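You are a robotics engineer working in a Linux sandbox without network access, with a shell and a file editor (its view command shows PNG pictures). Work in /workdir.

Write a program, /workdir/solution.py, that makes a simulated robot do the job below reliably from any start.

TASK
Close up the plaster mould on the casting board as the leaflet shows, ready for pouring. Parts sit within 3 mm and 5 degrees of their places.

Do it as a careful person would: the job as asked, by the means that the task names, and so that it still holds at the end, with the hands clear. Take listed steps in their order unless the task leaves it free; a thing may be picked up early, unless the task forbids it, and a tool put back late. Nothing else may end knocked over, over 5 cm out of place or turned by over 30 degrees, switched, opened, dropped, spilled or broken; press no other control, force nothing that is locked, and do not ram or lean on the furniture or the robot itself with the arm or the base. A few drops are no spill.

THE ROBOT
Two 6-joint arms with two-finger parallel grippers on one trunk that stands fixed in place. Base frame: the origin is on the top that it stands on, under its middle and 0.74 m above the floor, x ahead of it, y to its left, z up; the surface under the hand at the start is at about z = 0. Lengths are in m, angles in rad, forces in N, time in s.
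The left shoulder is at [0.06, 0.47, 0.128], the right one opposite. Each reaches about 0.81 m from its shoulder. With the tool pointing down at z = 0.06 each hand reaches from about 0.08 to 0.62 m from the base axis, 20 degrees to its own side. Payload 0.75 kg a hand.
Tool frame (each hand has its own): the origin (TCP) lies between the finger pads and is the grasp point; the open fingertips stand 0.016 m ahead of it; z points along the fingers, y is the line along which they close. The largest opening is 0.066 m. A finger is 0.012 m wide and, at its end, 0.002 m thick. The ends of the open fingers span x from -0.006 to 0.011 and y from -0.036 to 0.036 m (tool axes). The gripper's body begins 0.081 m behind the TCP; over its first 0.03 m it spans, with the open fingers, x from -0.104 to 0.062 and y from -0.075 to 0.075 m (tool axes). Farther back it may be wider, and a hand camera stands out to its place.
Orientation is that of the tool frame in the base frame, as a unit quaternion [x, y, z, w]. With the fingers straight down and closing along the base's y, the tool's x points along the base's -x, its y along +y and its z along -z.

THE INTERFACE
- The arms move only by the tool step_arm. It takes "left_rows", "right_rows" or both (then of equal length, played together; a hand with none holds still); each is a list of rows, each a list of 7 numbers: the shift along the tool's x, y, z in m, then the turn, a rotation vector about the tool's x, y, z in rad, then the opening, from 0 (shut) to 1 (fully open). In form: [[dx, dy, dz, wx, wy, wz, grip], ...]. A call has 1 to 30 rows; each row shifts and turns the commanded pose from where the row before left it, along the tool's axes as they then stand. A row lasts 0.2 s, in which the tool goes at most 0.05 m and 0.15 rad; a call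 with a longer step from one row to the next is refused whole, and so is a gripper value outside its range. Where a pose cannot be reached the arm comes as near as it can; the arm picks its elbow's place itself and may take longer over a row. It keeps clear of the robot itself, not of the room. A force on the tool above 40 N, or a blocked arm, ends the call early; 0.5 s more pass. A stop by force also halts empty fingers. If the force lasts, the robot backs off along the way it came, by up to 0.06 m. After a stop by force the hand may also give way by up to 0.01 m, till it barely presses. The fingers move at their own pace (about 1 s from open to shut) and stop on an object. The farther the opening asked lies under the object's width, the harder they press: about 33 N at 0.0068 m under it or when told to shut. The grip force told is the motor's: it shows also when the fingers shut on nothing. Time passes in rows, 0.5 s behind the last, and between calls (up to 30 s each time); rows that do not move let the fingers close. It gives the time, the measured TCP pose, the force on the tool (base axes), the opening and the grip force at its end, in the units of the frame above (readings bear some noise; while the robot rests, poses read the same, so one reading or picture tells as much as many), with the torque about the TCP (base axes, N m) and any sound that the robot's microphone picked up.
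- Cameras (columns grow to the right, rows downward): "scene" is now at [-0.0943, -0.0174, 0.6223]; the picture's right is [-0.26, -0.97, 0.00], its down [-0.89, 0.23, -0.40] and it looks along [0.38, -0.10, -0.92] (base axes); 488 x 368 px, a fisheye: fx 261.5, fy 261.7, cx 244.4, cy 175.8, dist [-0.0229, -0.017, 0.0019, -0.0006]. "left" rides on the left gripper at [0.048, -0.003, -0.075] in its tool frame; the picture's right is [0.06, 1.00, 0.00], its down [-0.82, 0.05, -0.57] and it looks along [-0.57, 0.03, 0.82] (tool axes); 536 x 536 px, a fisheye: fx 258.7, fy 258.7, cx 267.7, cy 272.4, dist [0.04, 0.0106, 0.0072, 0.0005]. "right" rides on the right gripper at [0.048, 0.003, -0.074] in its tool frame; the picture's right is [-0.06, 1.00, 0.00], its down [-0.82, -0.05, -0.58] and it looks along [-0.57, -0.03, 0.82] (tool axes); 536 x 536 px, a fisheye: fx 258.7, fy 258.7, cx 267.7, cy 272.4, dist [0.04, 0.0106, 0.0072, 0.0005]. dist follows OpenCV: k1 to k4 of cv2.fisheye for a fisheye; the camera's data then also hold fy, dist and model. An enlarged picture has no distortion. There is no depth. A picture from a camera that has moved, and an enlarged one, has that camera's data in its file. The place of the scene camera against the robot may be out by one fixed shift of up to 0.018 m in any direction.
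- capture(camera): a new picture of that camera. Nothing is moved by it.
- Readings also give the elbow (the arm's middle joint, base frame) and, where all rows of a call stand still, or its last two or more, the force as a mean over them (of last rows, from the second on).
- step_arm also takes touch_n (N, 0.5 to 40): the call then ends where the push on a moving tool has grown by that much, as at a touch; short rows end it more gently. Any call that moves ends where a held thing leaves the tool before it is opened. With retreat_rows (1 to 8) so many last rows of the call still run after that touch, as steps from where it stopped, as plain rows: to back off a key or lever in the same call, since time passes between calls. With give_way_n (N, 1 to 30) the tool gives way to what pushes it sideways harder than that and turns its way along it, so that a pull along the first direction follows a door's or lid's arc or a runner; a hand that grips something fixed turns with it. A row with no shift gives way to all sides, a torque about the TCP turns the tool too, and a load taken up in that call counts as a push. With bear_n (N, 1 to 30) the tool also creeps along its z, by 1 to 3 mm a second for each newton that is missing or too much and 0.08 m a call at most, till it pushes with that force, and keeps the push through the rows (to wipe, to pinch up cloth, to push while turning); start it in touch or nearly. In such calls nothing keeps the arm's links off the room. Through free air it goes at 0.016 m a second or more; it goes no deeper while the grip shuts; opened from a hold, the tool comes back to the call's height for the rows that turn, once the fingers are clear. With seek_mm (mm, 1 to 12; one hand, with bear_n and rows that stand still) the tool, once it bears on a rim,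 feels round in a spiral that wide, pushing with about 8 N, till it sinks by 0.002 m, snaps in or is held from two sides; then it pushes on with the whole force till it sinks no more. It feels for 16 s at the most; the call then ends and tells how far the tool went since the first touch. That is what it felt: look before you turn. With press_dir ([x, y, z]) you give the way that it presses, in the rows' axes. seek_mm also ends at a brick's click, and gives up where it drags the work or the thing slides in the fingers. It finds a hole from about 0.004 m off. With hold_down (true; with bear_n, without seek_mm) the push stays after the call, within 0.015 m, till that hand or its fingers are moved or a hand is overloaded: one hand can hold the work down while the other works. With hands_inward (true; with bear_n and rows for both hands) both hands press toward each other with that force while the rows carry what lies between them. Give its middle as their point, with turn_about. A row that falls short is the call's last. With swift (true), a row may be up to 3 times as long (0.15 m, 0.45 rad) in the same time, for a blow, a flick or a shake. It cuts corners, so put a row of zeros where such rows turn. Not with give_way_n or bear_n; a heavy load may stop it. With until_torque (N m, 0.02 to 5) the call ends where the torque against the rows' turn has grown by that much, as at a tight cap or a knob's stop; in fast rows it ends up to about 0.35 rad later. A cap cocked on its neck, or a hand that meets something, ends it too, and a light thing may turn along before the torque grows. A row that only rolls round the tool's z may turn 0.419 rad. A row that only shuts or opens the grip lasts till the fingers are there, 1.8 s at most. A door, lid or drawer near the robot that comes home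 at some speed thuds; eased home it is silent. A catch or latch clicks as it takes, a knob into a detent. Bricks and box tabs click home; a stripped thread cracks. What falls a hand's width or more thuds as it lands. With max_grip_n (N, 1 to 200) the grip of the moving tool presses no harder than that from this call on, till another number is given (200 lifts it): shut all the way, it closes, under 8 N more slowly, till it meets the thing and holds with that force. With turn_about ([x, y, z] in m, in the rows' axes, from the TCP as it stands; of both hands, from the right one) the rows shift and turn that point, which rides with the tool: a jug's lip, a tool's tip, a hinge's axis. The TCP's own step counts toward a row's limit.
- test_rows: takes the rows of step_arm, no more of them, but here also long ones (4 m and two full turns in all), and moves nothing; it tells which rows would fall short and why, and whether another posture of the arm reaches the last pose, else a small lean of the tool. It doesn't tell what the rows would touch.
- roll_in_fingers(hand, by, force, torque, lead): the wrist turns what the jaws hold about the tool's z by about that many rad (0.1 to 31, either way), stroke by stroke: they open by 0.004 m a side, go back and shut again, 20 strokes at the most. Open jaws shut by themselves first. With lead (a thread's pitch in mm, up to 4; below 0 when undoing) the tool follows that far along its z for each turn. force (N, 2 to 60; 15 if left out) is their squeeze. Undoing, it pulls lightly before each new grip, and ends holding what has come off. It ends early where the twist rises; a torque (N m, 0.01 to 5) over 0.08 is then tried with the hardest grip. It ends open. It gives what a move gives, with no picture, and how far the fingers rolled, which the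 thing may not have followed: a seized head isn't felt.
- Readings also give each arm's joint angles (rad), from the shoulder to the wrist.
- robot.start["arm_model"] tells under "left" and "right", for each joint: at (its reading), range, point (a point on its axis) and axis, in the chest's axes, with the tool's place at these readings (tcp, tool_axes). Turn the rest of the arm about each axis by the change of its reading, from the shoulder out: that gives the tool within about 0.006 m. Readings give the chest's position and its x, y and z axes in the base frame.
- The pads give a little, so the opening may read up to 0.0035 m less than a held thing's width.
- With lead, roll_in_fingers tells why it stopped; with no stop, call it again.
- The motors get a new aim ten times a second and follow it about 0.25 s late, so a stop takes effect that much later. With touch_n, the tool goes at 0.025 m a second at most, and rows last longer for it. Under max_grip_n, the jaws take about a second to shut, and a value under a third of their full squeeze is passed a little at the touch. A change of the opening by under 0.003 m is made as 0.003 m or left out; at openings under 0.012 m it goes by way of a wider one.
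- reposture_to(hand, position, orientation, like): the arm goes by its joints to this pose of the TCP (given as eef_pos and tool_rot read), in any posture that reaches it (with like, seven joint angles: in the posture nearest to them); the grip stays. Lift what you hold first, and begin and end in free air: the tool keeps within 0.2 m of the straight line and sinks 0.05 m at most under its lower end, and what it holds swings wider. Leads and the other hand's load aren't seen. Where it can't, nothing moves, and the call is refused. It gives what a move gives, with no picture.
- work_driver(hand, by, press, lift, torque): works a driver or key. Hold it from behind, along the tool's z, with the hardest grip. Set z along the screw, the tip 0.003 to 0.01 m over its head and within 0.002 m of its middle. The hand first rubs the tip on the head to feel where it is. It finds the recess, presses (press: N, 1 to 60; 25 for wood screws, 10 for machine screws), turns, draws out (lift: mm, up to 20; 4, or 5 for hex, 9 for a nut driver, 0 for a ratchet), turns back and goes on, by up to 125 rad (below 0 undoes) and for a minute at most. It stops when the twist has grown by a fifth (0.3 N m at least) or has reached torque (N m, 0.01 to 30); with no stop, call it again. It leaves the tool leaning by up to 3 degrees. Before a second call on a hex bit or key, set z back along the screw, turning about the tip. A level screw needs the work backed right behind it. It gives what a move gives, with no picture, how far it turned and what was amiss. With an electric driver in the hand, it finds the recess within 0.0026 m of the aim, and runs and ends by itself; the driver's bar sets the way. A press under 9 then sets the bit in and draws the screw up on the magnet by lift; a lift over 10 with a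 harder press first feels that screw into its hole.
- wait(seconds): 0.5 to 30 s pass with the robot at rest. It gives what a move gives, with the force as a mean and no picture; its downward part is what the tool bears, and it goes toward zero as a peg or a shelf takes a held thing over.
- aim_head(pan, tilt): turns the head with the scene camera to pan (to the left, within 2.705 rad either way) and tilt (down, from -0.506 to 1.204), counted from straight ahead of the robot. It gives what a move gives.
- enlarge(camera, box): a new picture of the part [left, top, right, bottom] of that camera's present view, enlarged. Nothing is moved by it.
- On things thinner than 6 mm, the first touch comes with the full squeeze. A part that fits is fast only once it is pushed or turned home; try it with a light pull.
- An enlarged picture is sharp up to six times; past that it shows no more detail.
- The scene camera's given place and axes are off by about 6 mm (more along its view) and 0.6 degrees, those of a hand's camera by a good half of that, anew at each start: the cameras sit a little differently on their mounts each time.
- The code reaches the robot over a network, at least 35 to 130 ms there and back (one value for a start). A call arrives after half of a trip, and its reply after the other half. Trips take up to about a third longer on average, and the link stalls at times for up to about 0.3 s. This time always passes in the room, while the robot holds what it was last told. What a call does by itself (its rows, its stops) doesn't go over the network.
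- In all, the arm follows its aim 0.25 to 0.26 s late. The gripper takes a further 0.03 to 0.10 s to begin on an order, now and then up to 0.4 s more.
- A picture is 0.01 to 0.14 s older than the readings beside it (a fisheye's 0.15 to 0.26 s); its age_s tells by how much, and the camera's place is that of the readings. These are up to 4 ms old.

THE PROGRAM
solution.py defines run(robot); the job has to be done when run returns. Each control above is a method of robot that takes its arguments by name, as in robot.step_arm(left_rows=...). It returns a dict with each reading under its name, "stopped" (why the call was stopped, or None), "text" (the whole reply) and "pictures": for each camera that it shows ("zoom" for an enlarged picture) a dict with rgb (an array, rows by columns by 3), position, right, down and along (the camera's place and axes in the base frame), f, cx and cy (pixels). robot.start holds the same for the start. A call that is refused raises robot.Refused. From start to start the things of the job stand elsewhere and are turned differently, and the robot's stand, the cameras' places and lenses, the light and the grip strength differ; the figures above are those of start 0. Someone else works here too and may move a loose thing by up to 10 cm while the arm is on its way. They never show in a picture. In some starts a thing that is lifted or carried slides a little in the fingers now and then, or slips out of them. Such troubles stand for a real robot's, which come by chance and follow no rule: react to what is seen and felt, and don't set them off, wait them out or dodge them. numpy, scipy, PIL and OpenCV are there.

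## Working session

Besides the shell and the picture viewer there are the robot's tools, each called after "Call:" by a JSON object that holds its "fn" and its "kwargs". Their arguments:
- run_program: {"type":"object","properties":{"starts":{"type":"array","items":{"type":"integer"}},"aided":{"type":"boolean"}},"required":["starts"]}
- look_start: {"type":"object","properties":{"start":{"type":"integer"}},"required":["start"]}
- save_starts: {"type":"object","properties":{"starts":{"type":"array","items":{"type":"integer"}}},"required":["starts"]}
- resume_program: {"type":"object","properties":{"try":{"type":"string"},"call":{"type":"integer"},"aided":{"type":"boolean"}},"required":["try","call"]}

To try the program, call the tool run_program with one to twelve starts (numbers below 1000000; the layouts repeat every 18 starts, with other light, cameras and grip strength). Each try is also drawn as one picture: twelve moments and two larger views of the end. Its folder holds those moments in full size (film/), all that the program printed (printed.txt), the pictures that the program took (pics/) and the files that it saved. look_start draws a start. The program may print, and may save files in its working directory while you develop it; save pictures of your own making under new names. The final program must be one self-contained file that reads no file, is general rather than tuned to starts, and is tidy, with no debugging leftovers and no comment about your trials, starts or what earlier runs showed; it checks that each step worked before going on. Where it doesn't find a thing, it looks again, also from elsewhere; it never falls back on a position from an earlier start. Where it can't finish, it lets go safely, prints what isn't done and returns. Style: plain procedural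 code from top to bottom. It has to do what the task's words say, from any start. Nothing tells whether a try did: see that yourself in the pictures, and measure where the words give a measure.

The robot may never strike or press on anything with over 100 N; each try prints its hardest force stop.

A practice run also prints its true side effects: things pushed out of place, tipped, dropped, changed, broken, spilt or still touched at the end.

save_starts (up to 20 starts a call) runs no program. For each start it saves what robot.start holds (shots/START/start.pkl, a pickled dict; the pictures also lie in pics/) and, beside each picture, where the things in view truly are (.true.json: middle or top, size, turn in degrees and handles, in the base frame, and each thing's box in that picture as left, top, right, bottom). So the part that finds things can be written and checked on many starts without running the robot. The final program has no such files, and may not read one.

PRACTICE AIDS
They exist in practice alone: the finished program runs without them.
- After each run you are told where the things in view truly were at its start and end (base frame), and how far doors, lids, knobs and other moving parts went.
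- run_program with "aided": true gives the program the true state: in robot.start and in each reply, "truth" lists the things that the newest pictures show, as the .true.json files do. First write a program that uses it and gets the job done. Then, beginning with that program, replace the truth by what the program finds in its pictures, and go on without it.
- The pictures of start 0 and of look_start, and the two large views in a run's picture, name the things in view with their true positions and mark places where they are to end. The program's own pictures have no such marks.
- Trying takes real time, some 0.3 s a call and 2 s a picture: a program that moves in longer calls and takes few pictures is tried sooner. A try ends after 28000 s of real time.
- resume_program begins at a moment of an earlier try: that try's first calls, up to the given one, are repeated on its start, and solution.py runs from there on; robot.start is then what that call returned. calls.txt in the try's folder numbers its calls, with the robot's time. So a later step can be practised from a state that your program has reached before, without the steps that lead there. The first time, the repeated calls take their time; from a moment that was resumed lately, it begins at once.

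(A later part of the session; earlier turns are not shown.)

```bash
cd /workdir; ls; wc -l src/*.py; cat build.sh; cat main_dev.py; cat src/00_head.py src/10_shapes.py src/15_hand.py
```

```text
__pycache__
build.sh
c1.py
c2.py
c3.py
c4.py
c5.py
c6.py
c7.py
c8.py
core.py
core_old.py
dev.py
ed.py
exp_j.py
exp_rows.py
exp_w.py
final.py
geo.py
h1.py
hooks.py
lay.py
m1.py
m2.py
m3.py
m4.py
m5.py
m6.py
main_dev.py
mont.py
p1.py
p2.py
p3.py
p4.py
pics
r1.py
r2.py
r3.py
r4.py
res.sh
runs
shots
slips.py
solution.py
src
src_c3
src_c4
start0
summ.sh
sv.py
t1.py
tmp
viz.py
   87 src/00_head.py
  173 src/10_shapes.py
   43 src/15_hand.py
  241 src/20_vision.py
   64 src/30_kin.py
  215 src/40_move.py
  269 src/50_look.py
  212 src/60_plan.py
  160 src/70_handle.py
   94 src/90_run.py
 1558 total
#!/bin/bash
cd /workdir; cat src/*.py > core.py; grep -v '#DEV$' core.py > final.py
import sys; sys.path.insert(0,'/workdir')
from hooks import *
"""Close up the plaster mould: foot piece, left half, right half, keeper frame, collar, sieve.

The head camera finds the things on the table. Each arm then measures its own errors against the
board with its hand camera, which also guides every grasp, guides every placing and checks the result.
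"""
from types import SimpleNamespace

import cv2
import numpy as np
from scipy.optimize import least_squares
from scipy.spatial.transform import Rotation

MM = 0.001
DEG = np.pi / 180
UP = np.array([0.0, 0.0, 1.0])


class Setback(Exception):
    """Something went wrong that a fresh look and another attempt may put right."""


# ---------------------------------------------------------------- poses (4 x 4, single or stacked)

inverse = np.linalg.inv


def joined(turn, place):
    place = np.asarray(place, float)
    T = np.zeros((*np.broadcast_shapes(turn.shape[:-2], place.shape[:-1]), 4, 4))
    T[..., :3, :3], T[..., :3, 3], T[..., 3, 3] = turn, place, 1
    return T


def about(axis, angle):
    return Rotation.from_rotvec(np.multiply.outer(angle, np.eye(3)[axis])).as_matrix()


def pose(place=(0, 0, 0), turn=(0, 0, 0)):
    return joined(Rotation.from_rotvec(turn).as_matrix(), place)


def upright(x, y, z=0.0, yaw=0.0):
    return joined(about(2, yaw), (x, y, z))


def carried(T, points):
    return points @ T[:3, :3].T + T[:3, 3]


def raised(T, by):
    return joined(T[..., :3, :3], T[..., :3, 3] + by * UP)


def backed(T, by):
    return joined(T[..., :3, :3], T[..., :3, 3] - by * T[..., :3, 2])


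def moved(T, step):
    """T shifted by step[:3] and turned by step[3:] about its own origin, along the outer axes."""
    return joined(Rotation.from_rotvec(step[..., 3:]).as_matrix() @ T[:3, :3], T[:3, 3] + step[..., :3])


def about_point(step, pivot):
    """The motion that turns by step[3:] about the pivot and shifts by step[:3]."""
    return moved(pose(pivot), step) @ pose(-pivot)


def gap(A, B):
    """The step that moves A onto B."""
    turn = Rotation.from_matrix(B[..., :3, :3] @ np.swapaxes(A[..., :3, :3], -1, -2)).as_rotvec()
    return np.concatenate([B[..., :3, 3] - A[..., :3, 3], turn], axis=-1)


def yaw_of(T):
    return np.arctan2(T[..., 1, 0] - T[..., 0, 1], T[..., 0, 0] + T[..., 1, 1])


def tilt_of(T):
    return np.arccos(np.clip(T[2, 2], -1, 1))


def wrapped(angle):
    return (angle + np.pi) % (2 * np.pi) - np.pi


def norm(v):
    return np.linalg.norm(v, axis=-1)

# ---------------------------------------------------------------- shapes (drawn in mm)

def line(a, b):
    a, b = np.array(a, float), np.array(b, float)
    n = max(1, round(norm(b - a) / 2.5))
    along = (np.arange(n)[:, None] + 0.5) / n
    return np.c_[(a + along * (b - a)) * MM, np.tile((b - a) / norm(b - a), (n, 1))]


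def chain(*corners):
    return np.vstack([line(a, b) for a, b in zip(corners, corners[1:])])


def oblong(x0, x1, y0, y1, z):
    return chain((x0, y0, z), (x1, y0, z), (x1, y1, z), (x0, y1, z), (x0, y0, z))


def block(x0, x1, y0, y1, z0, z1):
    posts = [line((x, y, z0), (x, y, z1)) for x in (x0, x1) for y in (y0, y1)]
    return np.vstack([oblong(x0, x1, y0, y1, z0), oblong(x0, x1, y0, y1, z1), *posts])


def arc(radius, z, reach=np.pi):
    n = max(16, round(radius * reach))
    a = ((np.arange(n) + 0.5) / n * 2 - 1) * reach
    return np.c_[radius * MM * np.cos(a), radius * MM * np.sin(a), np.full(n, z * MM), -np.sin(a), np.cos(a), 0 * a]


def off_box(x, y, z, x0, x1, y0, y1, z0, z1):
    """How far points lie outside a box; below 0 inside."""
    flat = np.maximum(np.maximum(x0 - x, x - x1), np.maximum(y0 - y, y - y1))
    return np.maximum(flat, np.maximum(z0 - z, z - z1))


def off_drum(r, z, radius, z0, z1):
    return np.maximum(r - radius, np.maximum(z0 - z, z - z1))


def off_board(x, y, z):
    x, y = np.abs(x), np.abs(y)
    rails = np.maximum(off_box(x, y, z, 45, 55.2, -99, 75.2, 0, 21.4), 0.6 * (z - 21.4) - 0.8 * (x - 48))
    plate = np.minimum(off_box(x, y, z, -99, 65, -99, 100, 0, 12), off_box(x, y, z, -99, 11.6, -99, 122, 0, 4))
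    return np.minimum(np.minimum(plate, rails), off_drum(np.hypot(x, y), z, np.minimum(6, 25.4 - z), 0, 21.4))


def off_half(x, y, z):
    r = np.hypot(x, y)
    body = np.minimum(off_box(x, y, z, 0, 36, -44, 44, 0, 78), off_box(x, y, z, 0, 42, -40, 40, 0, 41.5))
    bore = np.interp(z, (18.5, 18.6, 29.5, 70.9, 71), (25, 17.5, 22, 23.8, 27))
    return np.maximum(body, bore - r)


def off_frame(x, y, z):
    x, y = np.abs(x), np.abs(y)
    window = np.minimum(36.6 - x, 44.6 - y) + np.maximum(np.abs(z - 7) - 4.5, 0)
    bars = np.maximum(off_box(x, y, z, -99, 46.6, -99, 54.6, 0, 14), window)
    return np.minimum(bars, off_box(x, y, z, 42, 76, -99, 10.6, 0, 14))


def off_foot(x, y, z):
    r = np.hypot(x, y)
    drum = np.minimum(off_drum(r, z, np.minimum(24, 41 - z), 0, 18), off_drum(r, z, np.minimum(14, 32.5 - z), 0, 22))
    return np.maximum(drum, -off_drum(r, z, 6.5, -9, 11))


def off_collar(x, y, z):
    r = np.hypot(x, y)
    drum = np.minimum(off_drum(r, z, 29, 6.5, 26), off_drum(r, z, np.minimum(26, 24.5 + z), 0, 26))
    return np.maximum(drum, np.maximum(20.4, z - 3.6) - r)


def off_sieve(x, y, z):
    r = np.hypot(x, y)
    drum = np.minimum(off_drum(r, z, 27, 8, 34), off_drum(r, z, np.minimum(19.5, 18 + z), 0, 34))
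    return np.maximum(drum, -off_drum(r, z, 24, 11, 99))


def off_leaflet(x, y, z):
    return np.maximum(off_box(x, y, z, 0, 188, -210, 210, 0, 265), 0.514 * z - 0.857 * x)


def off_stand(x, y, z):
    """The head's pole and the feet of the two arms."""
    pole = np.minimum(off_drum(np.hypot(x, y), z, 50, 0, 60), off_drum(np.hypot(x + 0.3 * (z - 60), y), z, 32, 0, 600))
    x, y = np.abs(x - 60), np.abs(np.abs(y) - 470)
    plate = off_drum(np.maximum(np.maximum(x, y), 0.707 * (x + y)), z, 102, 0, 20)
    return np.minimum(np.minimum(pole, plate), off_drum(np.hypot(x, y), z, 66, 0, 165))


def off_keep_out(x, y, z):
    """The space round the feet of the arms that the robot refuses to enter."""
    x, y = x - 60, 470 - np.abs(y)
    return off_drum(np.hypot(np.maximum(x + 0.05 * y - 56, 0), np.maximum(y + 0.19 * x - 54, 0)), z, 51, -99, 92)


def board_edges():
    edges = [block(-65, 65, -100, 100, 0, 12), arc(6, 12), arc(4, 21.4)]
    for s in (1, -1):
        section = [(45 * s, 12), (45 * s, 17.4), (48 * s, 21.4), (55.2 * s, 21.4), (55.2 * s, 12)]
        edges += [line((x, -75.2, z), (x, 75.2, z)) for x, z in section]
        edges += [chain(*[(x, y, z) for x, z in section + section[:1]]) for y in (-75.2, 75.2)]
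        edges.append(chain((-11.6, 100 * s, 4), (-11.6, 122 * s, 4), (11.6, 122 * s, 4), (11.6, 100 * s, 4)))
    return np.vstack(edges) * [0.994, 0.994, 1, 1, 1, 1]


def half_edges():
    section = [(44, 0), (25, 0), (25, 18.5), (17.5, 18.5), (22, 29.5), (23.8, 71), (27, 71), (27, 78), (44, 78)]
    edges = [line((36, -44, 78), (36, 44, 78)), block(36, 42, -40, 40, 0, 41.5)]
    edges += [arc(r, z, np.pi / 2) for r, z in ((25, 0), (17.5, 18.5), (23.8, 71), (27, 78))]
    for s in (1, -1):
        edges.append(chain(*[(0, s * y, z) for y, z in section + section[:1]]))
        edges.append(chain((0, 44 * s, 0), (36, 44 * s, 0), (36, 44 * s, 78), (0, 44 * s, 78)))
    return np.vstack(edges)


def frame_edges():
    edges = [block(-46.6, 46.6, -54.6, 54.6, 0, 14), oblong(-39.1, 39.1, -47.1, 47.1, 14),
             oblong(-36.6, 36.6, -44.6, 44.6, 11.5), oblong(-36.6, 36.6, -44.6, 44.6, 2.5),
             block(46.6, 76, -10.6, 10.6, 0, 14), block(-76, -46.6, -10.6, 10.6, 0, 14)]
    edges = np.vstack(edges)
    seam = (np.abs(np.abs(edges[:, 0]) - 46.6 * MM) < 1e-6) & (np.abs(edges[:, 1]) < 10.5 * MM)
    return edges[~seam]


def make_shape(off, edges, colour, low, high, drums=(), yaws=(0,), tipped=()):
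    """A solid: distance function, sharp edges, round walls, colour, skin points and the yaws that look unlike.

    Its stances are the ways it can lie on the table, grouped by the quarter turns that it takes to right it."""
    low, high, edges = np.array(low, float), np.array(high, float), np.vstack(edges)
    cloud = np.random.default_rng(0).uniform(low, high, (60000, 3))
    skin, middle = cloud[np.abs(off(*cloud.T) + 0.8) < 0.8][:400] * MM, (low + high) / 2 * MM
    stances = [[pose(turn=(x * DEG, y * DEG, 0)) @ pose(-middle) for x, y in turns] for turns in ([(0, 0)], *tipped)]
    return SimpleNamespace(
        off=lambda p: off(p[..., 0] / MM, p[..., 1] / MM, p[..., 2] / MM) * MM,
        edges=edges, drums=drums, colour=colour, skin=skin, yaws=np.array(yaws) * DEG, round=len(yaws) == 1,
        middle=middle, radius=norm(high - low) / 2 * MM,
        stances=[np.array([raised(T, -carried(T, edges[:, :3])[:, 2].min()) for T in group]) for group in stances])


SIDE_OR_TOP = ([(0, 90)], [(0, 180)])
SHAPES = {
    "board": make_shape(off_board, [board_edges()], "wood", (-65, -122, 0), (65, 122, 22), [(6, 12, 19.4)],
                        range(-90, 90, 6)),
    "foot": make_shape(off_foot, [arc(24, 0), arc(24, 17), arc(14, 18), arc(10.5, 22), arc(6.5, 0)], "white",
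                       (-24, -24, 0), (24, 24, 22), [(24, 0, 17)], tipped=SIDE_OR_TOP),
    "half": make_shape(off_half, [half_edges()], "white", (0, -44, 0), (42, 44, 78), (), range(0, 360, 10),
                       tipped=([(0, 90), (90, 0), (-90, 0)], [(0, -90), (0, 180)])),
    "frame": make_shape(off_frame, [frame_edges()], "red", (-76, -55, 0), (76, 55, 14), (), range(0, 180, 6)),
    "collar": make_shape(off_collar, [arc(29, 26), arc(29, 6.5), arc(22.4, 26), arc(20.4, 24), arc(20.4, 0), arc(26, 1.5)],
                         "white", (-29, -29, 0), (29, 29, 26), [(29, 6.5, 26)], tipped=SIDE_OR_TOP),
    "sieve": make_shape(off_sieve, [arc(27, 34), arc(24, 34), arc(27, 8), arc(18, 11.2), arc(18, 0)], "green",
                        (-27, -27, 0), (27, 27, 34), [(27, 8, 34)], tipped=SIDE_OR_TOP),
    "beaker": make_shape(lambda x, y, z: off_drum(np.hypot(x, y), z, 34.4, 0, 95), [arc(35, 95), arc(30.5, 95)], "white",
                         (-35, -35, 0), (35, 35, 95), [(34.5, 60, 95)]),
    "leaflet": make_shape(off_leaflet, [chain((0, -210, 0), (0, 210, 0), (159, 210, 265), (159, -210, 265), (0, -210, 0))],
                          "white", (0, -210, 0), (188, 210, 265), (), range(-40, 41, 4)),
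    "stand": SimpleNamespace(off=lambda p: off_stand(*np.moveaxis(p, -1, 0) / MM) * MM, middle=np.zeros(3), radius=0.7),
}


def kind_of(name):
    return name.split()[-1]


def shape_of(name):
    return SHAPES[kind_of(name)]


def turns_to_right(name, T):
    face_down = kind_of(name) == "half" and T[2, 0] > 0.7
    return min(round(tilt_of(T) / (90 * DEG)) + face_down, len(shape_of(name).stances) - 1)


def off_fingers(x, y, z, opening):
    back = 16 - z
    y = np.abs(y) - opening / 2
    wide = np.abs(x - 2.5) - np.minimum(5.5 + 0.37 * back, 32)
    thick = np.maximum(np.minimum(0.09 * back, 4) - y, y - np.minimum(1.5 + 0.4 * back, 27))
    return np.maximum(np.maximum(0.94 * wide, 0.93 * thick), np.maximum(-back, back - 96))


def finger_shape(opening):
    """The fingers and their slide as something that hides other things from the hand's camera."""
    def off(p):
        x, y, z = p[..., 0] / MM, p[..., 1] / MM, p[..., 2] / MM
        return (np.minimum(off_fingers(x, y, z, opening / MM), off_box(x, y, z, -20, 24, -77, 77, -100, -78)) - 1.2) * MM
    return SimpleNamespace(off=off, middle=np.array([0, 0, -0.05]), radius=0.1)


def fingertip_shape(opening):
    """The edges of the fingertips that the hand's camera sees."""
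    y = opening / MM / 2
    edges = [part for s in (1, -1) for part in (
        np.repeat(line((7.66, s * y, 16), (-2.66, s * y, 16)), 3, axis=0),
        line((-2.66, s * y, 16), (-16.24, s * (y + 3.76), -24)),
        line((7.66, s * (y + 1.3), 16), (15, s * (y + 6.75), -9)))]
    return SimpleNamespace(edges=np.vstack(edges), drums=(), skin=np.zeros((0, 3)), middle=np.zeros(3), radius=0,
                           off=lambda p: np.ones(p.shape[:-1]))


def hand_balls():
    """Points on the shut fingers and the gripper's body, the radii that they stand for, and how they move on opening."""
    balls = []
    for back in (0.5, 4, 8, 13, 19, 26, 34, 44, 56, 66, 80):
        wide, inner, outer = min(5.5 + 0.37 * back, 32), min(0.09 * back, 4), min(1.5 + 0.4 * back, 27)
        balls += [(2.5 + a * wide, s * y, 16 - back, 0, s) for a in (-1, 0, 1) for s in (1, -1) for y in (inner, outer)]
    balls += [(x, y, -88, 13, 0) for x in (-6, 16) for y in np.linspace(-66, 66, 7)]
    balls += [(52, 0, -80, 14, 0), (38, 0, -86, 8, 0), (-45, 0, -122, 20, 0), (-10, 0, -120, 34, 0)]
    balls += [(x, y, z, 17, 0) for x, z in ((-93, -110), (-72, -120)) for y in (-9, 9)]
    balls += [(0, 0, z, 36, 0) for z in (-150, -175, -200)]
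    balls = np.array(balls)
    return balls[:, :3] * MM, balls[:, 3] * MM, np.outer(balls[:, 4], (0, 0.5, 0))


HAND_POINTS, HAND_RADII, HAND_SIDES = hand_balls()
```

```bash
cd /workdir; cat src/20_vision.py
```

```text
# ---------------------------------------------------------------- pictures

def ramp(x, zero, one):
    return np.clip((x - zero) / (one - zero), 0, 1)


def make_view(picture):
    """A picture with its lens and the place of its camera as the robot reads it."""
    U, _, V = np.linalg.svd(np.array([picture["right"], picture["down"], picture["along"]], float).T)
    read = pose(picture["position"])
    read[:3, :3] = U @ V
    rgb = cv2.GaussianBlur(np.asarray(picture["rgb"], np.float32), (0, 0), 0.8)
    return SimpleNamespace(rgb=rgb, read=read, place=read, dist=picture.get("dist"), maps={},
                           focal=np.array([picture["f"], picture.get("fy", picture["f"])]),
                           centre=np.array([picture["cx"], picture["cy"]]) - 0.5, table=None)


def tints(rgb):
    logs = np.log(rgb + 6)
    return logs[..., 0] - logs[..., 1], logs[..., 2] - logs[..., 1]


def table_colour(view):
    """The blue of the table in this camera; all other colours are judged against it."""
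    pixels = project(view, np.mgrid[0:0.4:0.01, -0.45:0.45:0.01, 0:1].reshape(3, -1).T)
    colours = sample(view.rgb, pixels[in_picture(view, pixels)])
    u, v = tints(colours)
    return np.median(colours[v - u >= np.median(v - u)], axis=0)


def colour_map(view, colour):
    """How much each pixel looks like this material, from 0 to 1."""
    if colour not in view.maps:
        u, v = (tint - of_table for tint, of_table in zip(tints(view.rgb), tints(view.table)))
        bright = view.rgb.max(axis=2) / view.table.max()
        pale = np.maximum(ramp(u - v, 0.17, 0.29), ramp(view.rgb.min(axis=2) / view.table.max(), 1.3, 1.6))
        view.maps[colour] = {
            "wood": lambda: ramp(v, -0.36, -0.5) * ramp(u, 0.12, 0.25) * ramp(u, 0.8, 0.65),
            "red": lambda: ramp(u, 0.5, 0.75) * ramp(v, -0.62, -0.48) * ramp(bright, 0.4, 0.6),
            "green": lambda: ramp(u, -0.02, -0.18) * ramp(v, -0.15, -0.3),
            "white": lambda: pale * ramp(v, -0.55, -0.42) * ramp(u, 0.55, 0.42) * ramp(bright, 0.6, 1),
        }[colour]().astype(np.float32)
    return view.maps[colour]


def project(view, points):
    p = (points - view.place[:3, 3]) @ view.place[:3, :3]
    if view.dist is None:
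        scale = 1 / np.maximum(p[..., 2], 1e-3)
    else:
        r = np.hypot(p[..., 0], p[..., 1]) + 1e-9
        angle = np.minimum(np.arctan2(r, p[..., 2]), 1.6)
        scale = angle * np.polyval([*view.dist[::-1], 1], angle ** 2) / r
    return p[..., :2] * scale[..., None] * view.focal + view.centre


def in_picture(view, pixels):
    height, width = view.rgb.shape[:2]
    inside = (pixels > 3).all(axis=-1) & (pixels < [width - 4, height - 4]).all(axis=-1)
    if view.dist is not None:
        inside &= np.linalg.norm(pixels - view.centre, axis=-1) < 0.53 * width
    return inside


def sample(image, pixels):
    flat = pixels.reshape(-1, 2).astype(np.float32)
    padded = np.resize(flat, (-(-len(flat) // 512), 512, 2))
    values = cv2.remap(image, padded, None, cv2.INTER_LINEAR, borderMode=cv2.BORDER_REPLICATE)
    return values.reshape(-1, *image.shape[2:])[:len(flat)].reshape(*pixels.shape[:-1], *image.shape[2:])


def edge_pixels(view, points, ways):
    """Where edge points show, and the unit vector across the edge there."""
    pixels = project(view, points)
    along = project(view, points + 1e-4 * ways) - pixels
    along /= np.linalg.norm(along, axis=-1, keepdims=True) + 1e-12
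    return pixels, along[..., ::-1] * [-1, 1]


def in_sight(points, eye, bodies):
    """Which points no body hides from the eye."""
    seen = np.ones(len(points), bool)
    for shape, T in bodies:
        local = carried(inverse(T), points)
        ray = carried(inverse(T), eye) - local
        length = np.linalg.norm(ray, axis=1)
        ray /= length[:, None]
        nearest = ((shape.middle - local) * ray).sum(axis=1)
        chord = shape.radius ** 2 - ((shape.middle - local) ** 2).sum(axis=1) + nearest ** 2
        half = np.sqrt(np.maximum(chord, 0))
        first, last = np.maximum(nearest - half, 0.8 * MM), np.minimum(nearest + half, length - 0.008)
        test = np.flatnonzero(seen & (chord > 0) & (last > first))
        far = first[test, None] + (last - first)[test, None] * np.linspace(0, 1, 56) ** 1.5
        seen[test] = shape.off(local[test, None] + far[..., None] * ray[test, None]).min(axis=1) > -0.05 * MM
    return seen


def outline(view, bodies, hiders=()):
    """The edges of the bodies that this view shows: points and their directions."""
    eye, found = view.place[:3, 3], []
    for shape, T in bodies:
        edges, (x, y, _) = [shape.edges], carried(inverse(T), eye)
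        for radius, low, high in shape.drums:
            spread = np.arccos(min(1, radius * MM / max(np.hypot(x, y), 1e-6)))
            for a in np.arctan2(y, x) + np.array([spread, -spread]):
                rim = (radius * np.cos(a), radius * np.sin(a))
                edges.append(line((*rim, low), (*rim, high)))
        edges = np.vstack(edges)
        found.append(np.c_[carried(T, edges[:, :3]), edges[:, 3:] @ T[:3, :3].T])
    edges = np.vstack(found)
    edges = edges[in_picture(view, project(view, edges[:, :3]))]
    return edges[in_sight(edges[:, :3], eye, [*bodies, *hiders])]


def find_edges(view, pixels, across, reach):
    """Offset of the nearest clear edge across each model edge, and how clear it is (0 to 1)."""
    step = max(0.5, reach / 16)
    offsets = np.arange(-reach - 2 * step, reach + 2.01 * step, step)
    track = pixels[:, None] + offsets[:, None] * across[:, None]
    along = across[:, None, ::-1] * [1, -1]
    profile = sum(sample(view.rgb, track + k * along) for k in (-2, 0, 2)) / 3
    slope = np.linalg.norm(profile[:, 2:] - profile[:, :-2], axis=2) / (2 * step)
    inner, offsets = slope[:, 1:-1], offsets[2:-2]
    peaks = (inner >= slope[:, :-2]) & (inner > slope[:, 2:]) & (inner > 2)
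    merit = peaks * np.sqrt(np.minimum(inner, 40)) * np.exp(-0.5 * (offsets / (0.6 * reach)) ** 2)
    rows, best = np.arange(len(pixels)), merit.argmax(axis=1)
    a, b, c = (slope[rows, best + k] for k in range(3))
    fine = np.clip(0.5 * (a - c) / (a - 2 * b + c - 1e-9), -1, 1)
    return offsets[best] + step * fine, np.minimum(b / 12, 1) * (merit[rows, best] > 0)


def fit_edges(views, edges_in, pivot, spread, start=np.zeros(6), reaches=(6, 4, 3, 2.5, 2, 2)):
    """Move a model so that its edges lie on those of the views.

    edges_in(view, motion) gives the model's visible edges; spread is what is expected of each part
    of the step. Gives the motion, the share of edges found and how well the step is known."""
    step, prior = np.array(start, float), np.diag(1 / np.square(spread))
    for turn, reach in enumerate(reaches):
        motion = about_point(step, pivot)
        if turn in (0, len(reaches) // 2):
            models = [edges_in(view, motion) for view in views]
            models = [(carried(inverse(motion), e[:, :3]), e[:, 3:] @ motion[:3, :3]) for e in models]
        known, pull, hits, count = prior.copy(), -prior @ step, 0, 0
        for view, (points, ways) in zip(views, models):
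            if not len(points):
                continue
            points = carried(motion, points)
            pixels, across = edge_pixels(view, points, ways @ motion[:3, :3].T)
            offset, clear = find_edges(view, pixels, across, reach)
            rate = np.stack([((project(view, points + 1e-5 * e) - pixels) * across).sum(axis=1) / 1e-5
                             for e in np.eye(3)], axis=1)
            slack = 0.35 + 0.15 * MM * np.linalg.norm(rate, axis=1)
            weight = clear / (1 + (offset / np.maximum(0.3 * reach, slack)) ** 2) ** 2 / (3 * slack) ** 2
            J = np.c_[rate, np.cross(points - pivot - step[:3], rate)]
            known += J.T @ (J * weight[:, None])
            pull += J.T @ (weight * offset)
            hits += ((np.abs(offset) < 2 * slack) & (clear > 0.25)).sum()
            count += len(points)
        step += np.linalg.solve(known, pull)
    return SimpleNamespace(step=step, motion=about_point(step, pivot), share=hits / max(count, 1), hits=hits,
                           known=known)


def slopes(view, blur):
    if blur not in view.maps:
        soft = cv2.GaussianBlur(view.rgb, (0, 0), blur)
        dx, dy = cv2.Sobel(soft, -1, 1, 0) * blur / 8, cv2.Sobel(soft, -1, 0, 1) * blur / 8
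        view.maps[blur] = np.dstack([(dx * dx).sum(axis=2), 2 * (dx * dy).sum(axis=2), (dy * dy).sum(axis=2)])
    return view.maps[blur]


def likeness(view, edges, patches, turns, shifts, blur):
    """For many trial poses at once: how well edges and coloured patches match the view."""
    def place(points):
        return points @ turns.transpose(0, 2, 1) + shifts[:, None]
    pixels, n = edge_pixels(view, place(edges[:, :3]), edges[:, 3:] @ turns.transpose(0, 2, 1))
    s = sample(slopes(view, blur), pixels)
    across = s[..., 0] * n[..., 0] ** 2 + s[..., 1] * n[..., 0] * n[..., 1] + s[..., 2] * n[..., 1] ** 2
    clear = np.sqrt(np.maximum(across - 2 * (s[..., 0] + s[..., 2] - across), 0))
    merit = (clear / (clear + 10) * in_picture(view, pixels)).mean(axis=1)
    total = max(1, sum(len(points) for _, points in patches))
    for colour, points in patches:
        merit += 0.5 * sample(colour_map(view, colour), project(view, place(points))).sum(axis=1) / total
    return merit


def patches_of(view, bodies, hiders, most=120):
    """Points of the bodies that must show their colour in this view."""
    patches = []
    for shape, T in bodies:
        points = carried(T, shape.skin[:most])
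        points = points[in_picture(view, project(view, points))]
        others = [body for body in (*bodies, *hiders) if body[1] is not T]
        points = points[in_sight(points, view.place[:3, 3], others)]
        if len(points):
            patches.append((shape.colour, points))
    return patches


def colour_share(view, shape, T, hiders):
    """How much of the body shows its own colour."""
    patches = patches_of(view, [(shape, T)], hiders)
    return sample(colour_map(view, shape.colour), project(view, patches[0][1])).mean() if patches else 0


def search_pose(view, edges, patches, pivot, spread, rng):
    """A wide random search for the step that brings a model onto the view."""
    edges = edges[rng.permutation(len(edges))[:200]]
    distance = np.median(np.linalg.norm(edges[:, :3] - view.place[:3, 3], axis=1))
    lever = np.median(np.linalg.norm(edges[:, :3] - pivot, axis=1))
    width = view.focal[0] * max(max(spread[:3]), max(spread[3:]) * lever) / distance
    steps = rng.normal(size=(600, 6)) * spread
    steps[0] = 0
    for scale in (0.5, 0.35, 0.25, 0.18, 0.12, 0.08, 0.05, 0.03):
        blur = min((1, 2, 4, 7), key=lambda b: abs(b - 0.4 * scale * width))
        turns = Rotation.from_rotvec(steps[:, 3:]).as_matrix()
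        merit = likeness(view, edges, patches, turns, pivot + steps[:, :3] - turns @ pivot, blur)
        merit -= 0.004 * np.square(steps / spread).sum(axis=1)
        best = steps[np.argsort(-merit)[:16]]
        drift = rng.normal(size=(240, 16)) @ (best - best.mean(axis=0)) / 5
        steps = np.r_[best, best[rng.integers(16, size=240)] + drift + rng.normal(size=(240, 6)) * spread * scale / 2]
    return best[0]


def locate(views, bodies, hiders, pivot, spread, search=True, tries=1):
    """Fit the bodies, as one rigid group, to the views."""
    def edges_in(view, motion):
        return outline(view, [(shape, motion @ T) for shape, T in bodies], hiders)
    spread = np.array(spread, float)
    best = fit_edges(views, edges_in, pivot, spread)
    edges = outline(views[0], bodies, hiders)
    if search and len(edges) >= 10:
        patches = patches_of(views[0], bodies, hiders)
        for seed in range(tries):
            start = search_pose(views[0], edges, patches, pivot, spread, np.random.default_rng(seed))
            fit = fit_edges(views, edges_in, pivot, spread, start)
            if fit.share > best.share:
                best = fit
    return best
```

```bash
cd /workdir; cat src/30_kin.py src/40_move.py
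```

```text
# ---------------------------------------------------------------- arm geometry

UPPER_ARM, FOREARM, HAND = 0.3059, 0.300, 0.1997
ELBOW_SET = np.arctan2(0.06, 0.3)
INWARD_SWING = 1.343            # farther in, the shoulder meets its own stand
FULL_OPENING = 0.066
SHUT = 0.0012                   # fingers nearer together than this hold nothing
CHAIN_TO_TOOL = np.array([[0.0, 0, 1], [0, 1, 0], [-1, 0, 0]])
FINGERS_DOWN = np.diag([-1.0, 1, -1])


def elbow_at(arm, q):
    return arm.shoulder + UPPER_ARM * (about(2, q[..., 0]) @ about(1, q[..., 1] + ELBOW_SET))[..., 2]


def forward(arm, q):
    """The tool's pose at the joint angles q, as the robot reckons it."""
    fore = about(2, q[..., 0]) @ about(1, q[..., 1] + q[..., 2] - np.pi / 2)
    turn = fore @ about(0, q[..., 3]) @ about(1, q[..., 4]) @ about(0, q[..., 5]) @ CHAIN_TO_TOOL
    return joined(turn, elbow_at(arm, q) + FOREARM * fore[..., 0] + HAND * turn[..., 2])


def joints_for(arm, T):
    x, y, z = (T[..., :3, 3] - HAND * T[..., :3, 2] - arm.shoulder).T
    reach = np.sqrt(x * x + y * y + z * z)
    at_shoulder = np.arccos(np.clip((UPPER_ARM ** 2 + reach ** 2 - FOREARM ** 2) / (2 * UPPER_ARM * reach), -1, 1))
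    bend = np.arccos(np.clip((reach ** 2 - UPPER_ARM ** 2 - FOREARM ** 2) / (2 * UPPER_ARM * FOREARM), -1, 1))
    q0, q1, q2 = np.arctan2(y, x), np.arctan2(np.hypot(x, y), z) - at_shoulder - ELBOW_SET, bend + ELBOW_SET
    R = about(1, np.pi / 2 - q1 - q2) @ about(2, -q0) @ T[..., :3, :3] @ CHAIN_TO_TOOL.T
    return np.stack([q0, q1, q2, np.arctan2(R[..., 1, 0], -R[..., 2, 0]), np.arccos(np.clip(R[..., 0, 0], -1, 1)),
                     np.arctan2(R[..., 0, 1], R[..., 0, 2])], axis=-1)


def joint_room(arm, q):
    """Angle left before the nearest joint limit or a stretched joint, scaled to the swing's."""
    inward, q = -arm.side * q[..., 0], q.T
    return np.min([INWARD_SWING - inward, inward + 0.9, (q[1] + 1.7) / 2, (1.15 - q[1]) / 2, (q[2] - 0.6) / 3,
                   (3.0 - q[2]) / 2, (2.6 - abs(q[3])) / 2, (q[4] - 0.2) / 3, (2.15 - q[4]) / 2,
                   (2.95 - abs(q[5])) / 3], axis=0)


# An arm's errors are 18 numbers: the place of its foot, its joints' zeros and the place of its camera.
ERROR_SIZES = np.r_[[12 * MM] * 2, 4 * MM, [0.3 * DEG] * 2, 1 * DEG, [1.5 * DEG] * 3, [3 * DEG] * 3,
                    [3.5 * MM] * 3, [0.4 * DEG] * 3]


def tool_at(arm, q, errors):
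    """Where the tool truly is when the joints read q."""
    return about_point(errors[:6], arm.shoulder) @ forward(arm, q + errors[6:12])


def eye_at(arm, q, errors):
    return tool_at(arm, q, errors) @ moved(arm.mount, errors[12:])


def joints_at(arm, T):
    """What the joints read when the tool truly is at T."""
    return joints_for(arm, inverse(about_point(arm.errors[:6], arm.shoulder)) @ T) - arm.errors[6:12]


def tool_of(arm):
    return tool_at(arm, arm.q, arm.errors)


# ---------------------------------------------------------------- moving an arm

JITTER = np.array([1.4, 2, 2.5, 4, 4, 5]) * 1e-3    # joint errors too small to be worth turning back for


def play(arm, q):
    """How far each joint's aim must lead before friction lets the joint follow."""
    reach = norm((backed(forward(arm, q), HAND)[:3, 3] - arm.shoulder)[:2])
    return np.array([5, 2 + 22 * reach, 7, 2.5, 1, 4.5]) * 1e-3


def take_readings(arm, reply):
    turn = Rotation.from_quat(reply[arm.name + "_tool_rot"]).as_matrix()
    arm.q, arm.width = joints_for(arm, joined(turn, reply[arm.name + "_eef_pos"])), reply[arm.name + "_width"]


def make_arm(start, name, side):
    shoulder = np.add(start["arm_model"][name]["point"][1], start["chest position"])
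    arm = SimpleNamespace(name=name, side=side, shoulder=shoulder, errors=np.zeros(18),
                          sag=np.zeros(6), slack=np.zeros(6), held=None, grip=None, span=None, table=None,
                          fumbles=0, measured=False, parked=False)
    take_readings(arm, start)
    arm.aim, arm.opening = arm.q, min(arm.width, FULL_OPENING)
    arm.mount = inverse(forward(arm, arm.q)) @ make_view(start["pictures"][name]).read
    return arm


def send(cell, arm, aims):
    """Lead the arm's aim through these joint angles, one row each."""
    poses = forward(arm, np.array([arm.aim, *aims]))
    rows = [[*map(float, row), arm.opening / FULL_OPENING] for row in gap(np.eye(4), inverse(poses[:-1]) @ poses[1:])]
    arm.parked = False
    for first in range(0, len(rows), 30):
        reply = cell.robot.step_arm(**{arm.name + "_rows": rows[first:first + 30]})
        arm.aim = aims[:first + 30][-1]
        take_readings(arm, reply)
        if arm.held:
            cell.things[arm.held] = tool_of(arm) @ arm.grip
        if reply["stopped"] or "out of reach" in reply["text"]:
            arm.aim, arm.sag, arm.slack = arm.q, np.zeros(6), np.zeros(6)
            note("HALT", reply["stopped"], [l for l in reply["text"].split("\n") if "reach" in l or "stopped" in l])  #DEV
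            raise Setback(f"the {arm.name} arm was stopped: {reply['stopped'] or 'out of reach'}")


def follow(cell, arm, poses):
    """Send the tool through these true poses in free air, and learn from where it ends."""
    aims, start, last = [], arm.q, arm.q
    for q in joints_at(arm, poses):
        moving = np.abs(q - last) > JITTER
        arm.slack, last = np.where(moving, np.sign(q - last) * play(arm, q), arm.slack), np.where(moving, q, last)
        aims.append(q + arm.sag + arm.slack)
    send(cell, arm, aims)
    trace(arm, start, q)  #DEV
    arm.sag = arm.sag + (q - arm.q) * (0.9 if np.abs(arm.q - start).max() > 0.08 else 0.6)


def go_straight(cell, arm, T, stride=0.012):
    step = gap(tool_of(arm), T)
    n = 1 + int(max(norm(step[:3]) / stride, norm(step[3:]) / 0.07))
    follow(cell, arm, moved(tool_of(arm), np.outer(np.arange(1, n + 1) / n, step)))


def nudge(cell, arm, shift, trend):
    """Shift the tool a little, as part of a move by trend.

    The arm follows shifts finely and turns coarsely, so the aim turns only when a big joint has to turn back."""
    change, later = (joints_at(arm, pose(by) @ tool_of(arm)) - arm.q for by in (shift, trend))
    big, start = np.arange(6) < 3, arm.q
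    turning = big & (change * arm.slack <= 0) & (change * later > 0) & (np.abs(later) > JITTER)
    slack = np.where(turning, np.sign(change) * play(arm, arm.q), arm.slack)
    aim = arm.aim + slack - arm.slack
    wrist = backed(forward(arm, aim + change * big * (change * slack > 0)), HAND)[:3, 3]
    arm.slack = slack
    send(cell, arm, [joints_for(arm, backed(joined(forward(arm, aim)[:3, :3], wrist), -HAND))])
    trace(arm, start, start + change)  #DEV
    return turning.any()


def ease(cell, arm, first, last, stride, steer=True, give_up=4.5 * MM):
    """Take the held part, or else the tool, along a line in short steps till it is at the end or is held back.

    Unless steered it is left to whatever guides it. Gives how far short of the end it is."""
    def here():
        return tool_of(arm) @ arm.grip if arm.held else tool_of(arm)
    if steer and norm(gap(here(), first)[3:]) > 0.7 * DEG:
        go_straight(cell, arm, first @ inverse(here()) @ tool_of(arm))
    way, lag = gap(first, last)[:3] / norm(gap(first, last)[:3]), 0
    for _ in range(60):
        before = gap(here(), last)[:3]
        if before @ way < 0.4 * MM or lag > give_up:
            break
        aside, ahead = (before - (before @ way) * way) * steer, np.clip(before @ way, 0.8 * MM, stride)
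        turned = nudge(cell, arm, ahead * way + 0.7 * aside, (before @ way) * way + aside)
        done = (before - gap(here(), last)[:3]) @ way
        lag = lag / 2 if done > 0.7 * ahead else lag + (ahead - done) * (0.5 if turned else 1)
        if lag < MM and steer:
            arm.sag = arm.aim - arm.q - arm.slack
        note("ease", int(steer), int(turned), fmt(gap(last, here())), round(lag * 1000, 1), cell_force(arm))  #DEV
    return gap(here(), last)[:3] @ way


def relax(cell, arm):
    """Stop pushing: aim at where the tool is."""
    arm.slack = np.zeros(6)
    send(cell, arm, [arm.q + arm.sag])


def set_opening(cell, arm, opening):
    if opening != arm.opening:
        arm.opening = opening
        send(cell, arm, [arm.aim] * 2)


# ---------------------------------------------------------------- keeping clear

def clearances(cell, arm, poses, opening, spare=(), grip=None):
    """Room round the hand, the forearm and a held part at each tool pose: to firm things, to all others."""
    def placed(points, poses):
        return points @ poses[:, :3, :3].transpose(0, 2, 1) + poses[:, None, :3, 3]
    hand, q = HAND_POINTS + np.multiply.outer(opening, HAND_SIDES), joints_at(arm, poses)
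    loose = (off_keep_out(*np.moveaxis(placed(hand, forward(arm, q)), -1, 0) / MM) * MM - HAND_RADII).min(axis=1)
    load = np.zeros((0, 3)) if grip is None else carried(grip, shape_of(arm.held).skin[:150])
    wrists = backed(poses, HAND)[:, None, :3, 3]
    forearms = wrists + (elbow_at(arm, q)[:, None] - wrists) * np.linspace(0.1, 0.6, 5)[:, None]
    points = np.hstack([placed(hand, poses), placed(load, poses), forearms])
    radii = np.r_[HAND_RADII + 0.05 * (0.016 - HAND_POINTS[:, 2]), [MM] * len(load), [0.045] * 5]
    firm = (points[..., 2] - radii).min(axis=1)
    for name, T in cell.things.items():
        if name in spare or name == arm.held:
            continue
        shape = shape_of(name)
        near = norm(points - carried(T, shape.middle)) < shape.radius + radii + 0.05
        room = np.full(near.shape, 0.1)
        room[near] = shape.off(carried(inverse(T), points[near])) - np.broadcast_to(radii, near.shape)[near]
        if name == "board" or name in cell.seated:
            firm = np.minimum(firm, room.min(axis=1))
        else:
            loose = np.minimum(loose, room.min(axis=1))
    return firm, loose


def station(arm, T):
    """A tool pose as wrist place, yaw and lean: lines between such keep a held part upright and in reach."""
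    q, turn = joints_for(arm, T), T[:3, :3] @ FINGERS_DOWN
    yaw = q[0] - q[5] + wrapped(yaw_of(turn) - q[0] + q[5])
    lean = Rotation.from_matrix(about(2, -yaw) @ turn).as_rotvec()
    return np.r_[backed(T, HAND)[:3, 3], yaw, lean[:2]]


def poses_at(stations):
    leans = Rotation.from_rotvec(np.c_[stations[:, 4:], np.zeros(len(stations))]).as_matrix()
    return backed(joined(about(2, stations[:, 3]) @ leans @ FINGERS_DOWN, stations[:, :3]), -HAND)


def leg(a, b, stride):
    """Tool poses along the line between two stations."""
    change = b - a
    n = 1 + int(max((norm(change[:3]) + HAND * norm(change[4:])) / stride, norm(change[3:]) / (4 * stride)))
    return poses_at(a + np.outer(np.arange(1, n + 1) / n, change))


def routes(a, b, low):
    """Ways from station a to b, the short ones first; with a load (low) also the low ones."""
    rng, found = np.random.default_rng(0), [[a, b]]
    tops = poses_at(np.array([a, b]))[:, 2, 3]
    for k in range(400):
        height, share = rng.uniform(tops.min(), max(0.24, tops.max())), rng.uniform(0.15, 0.85)
        first, last = (np.r_[c[:2], c[2] + max(height - top, 0), c[3:]] for c, top in zip((a, b), tops))
        middle = first + np.r_[[share] * 3, [rng.uniform(0, 1)] * 3] * (last - first)
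        middle[:2] += rng.normal(size=2) * 0.07
        first, last = (c + rng.choice([0, 0, 0.5]) * (middle - c) * [1, 1, 0, 1, 1, 1] for c in (first, last))
        found.append([a, first, last, b] if k < 30 else [a, first, middle, last, b])

    def cost(route):
        way = poses_at(np.array(route))[:, :3, 3]
        heights = (way[1:, 2] + way[:-1, 2]) / 2
        return norm(np.diff(way, axis=0)) @ (1 + low * 25 * heights) + 0.02 * len(route)
    return sorted(found, key=cost)


def travel(cell, arm, T, margin=0.016, leeway=0.006):
    """Go to T by a way that keeps this margin to everything known, less the leeway if need be."""
    def room(poses):
        return np.minimum(*clearances(cell, arm, poses, max(arm.width, arm.opening), grip=arm.grip))
    ends = np.array([tool_of(arm), T])
    at_ends, reach = room(ends), min(0.025, joint_room(arm, joints_at(arm, ends)).min() - 0.005)
    best, least = None, np.inf
    for route in routes(station(arm, ends[0]), station(arm, T), arm.held is not None):
        poses = np.vstack([leg(a, b, 0.012) for a, b in zip(route, route[1:])])
        if joint_room(arm, joints_at(arm, poses)).min() < reach:
            continue
        allowed = at_ends - MM + 0.2 * norm(poses[:, None, :3, 3] - ends[:, :3, 3])
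        lack = (np.minimum(allowed.min(axis=1), margin) - room(poses)).max()
        if lack < least:
            best, least = route, lack
        if lack <= 0:
            break
    note("travel", arm.name, None if best is None else len(best), round(least * 1000, 1), (at_ends * 1000).round(1))  #DEV
    if least > leeway:
        raise Setback(f"no clear way for the {arm.name} arm")
    for a, b in zip(best, best[1:]):
        if norm(b - a) > MM:
            follow(cell, arm, leg(station(arm, tool_of(arm)), b, 0.015 if arm.held else 0.022))


def parking_place(arm):
    return joined(FINGERS_DOWN, (0.29, 0.47 * arm.side, 0.25))


def park(cell, arm):
    if not arm.parked:
        travel(cell, arm, parking_place(arm), 0.03, 0.04)
        arm.parked = True
```

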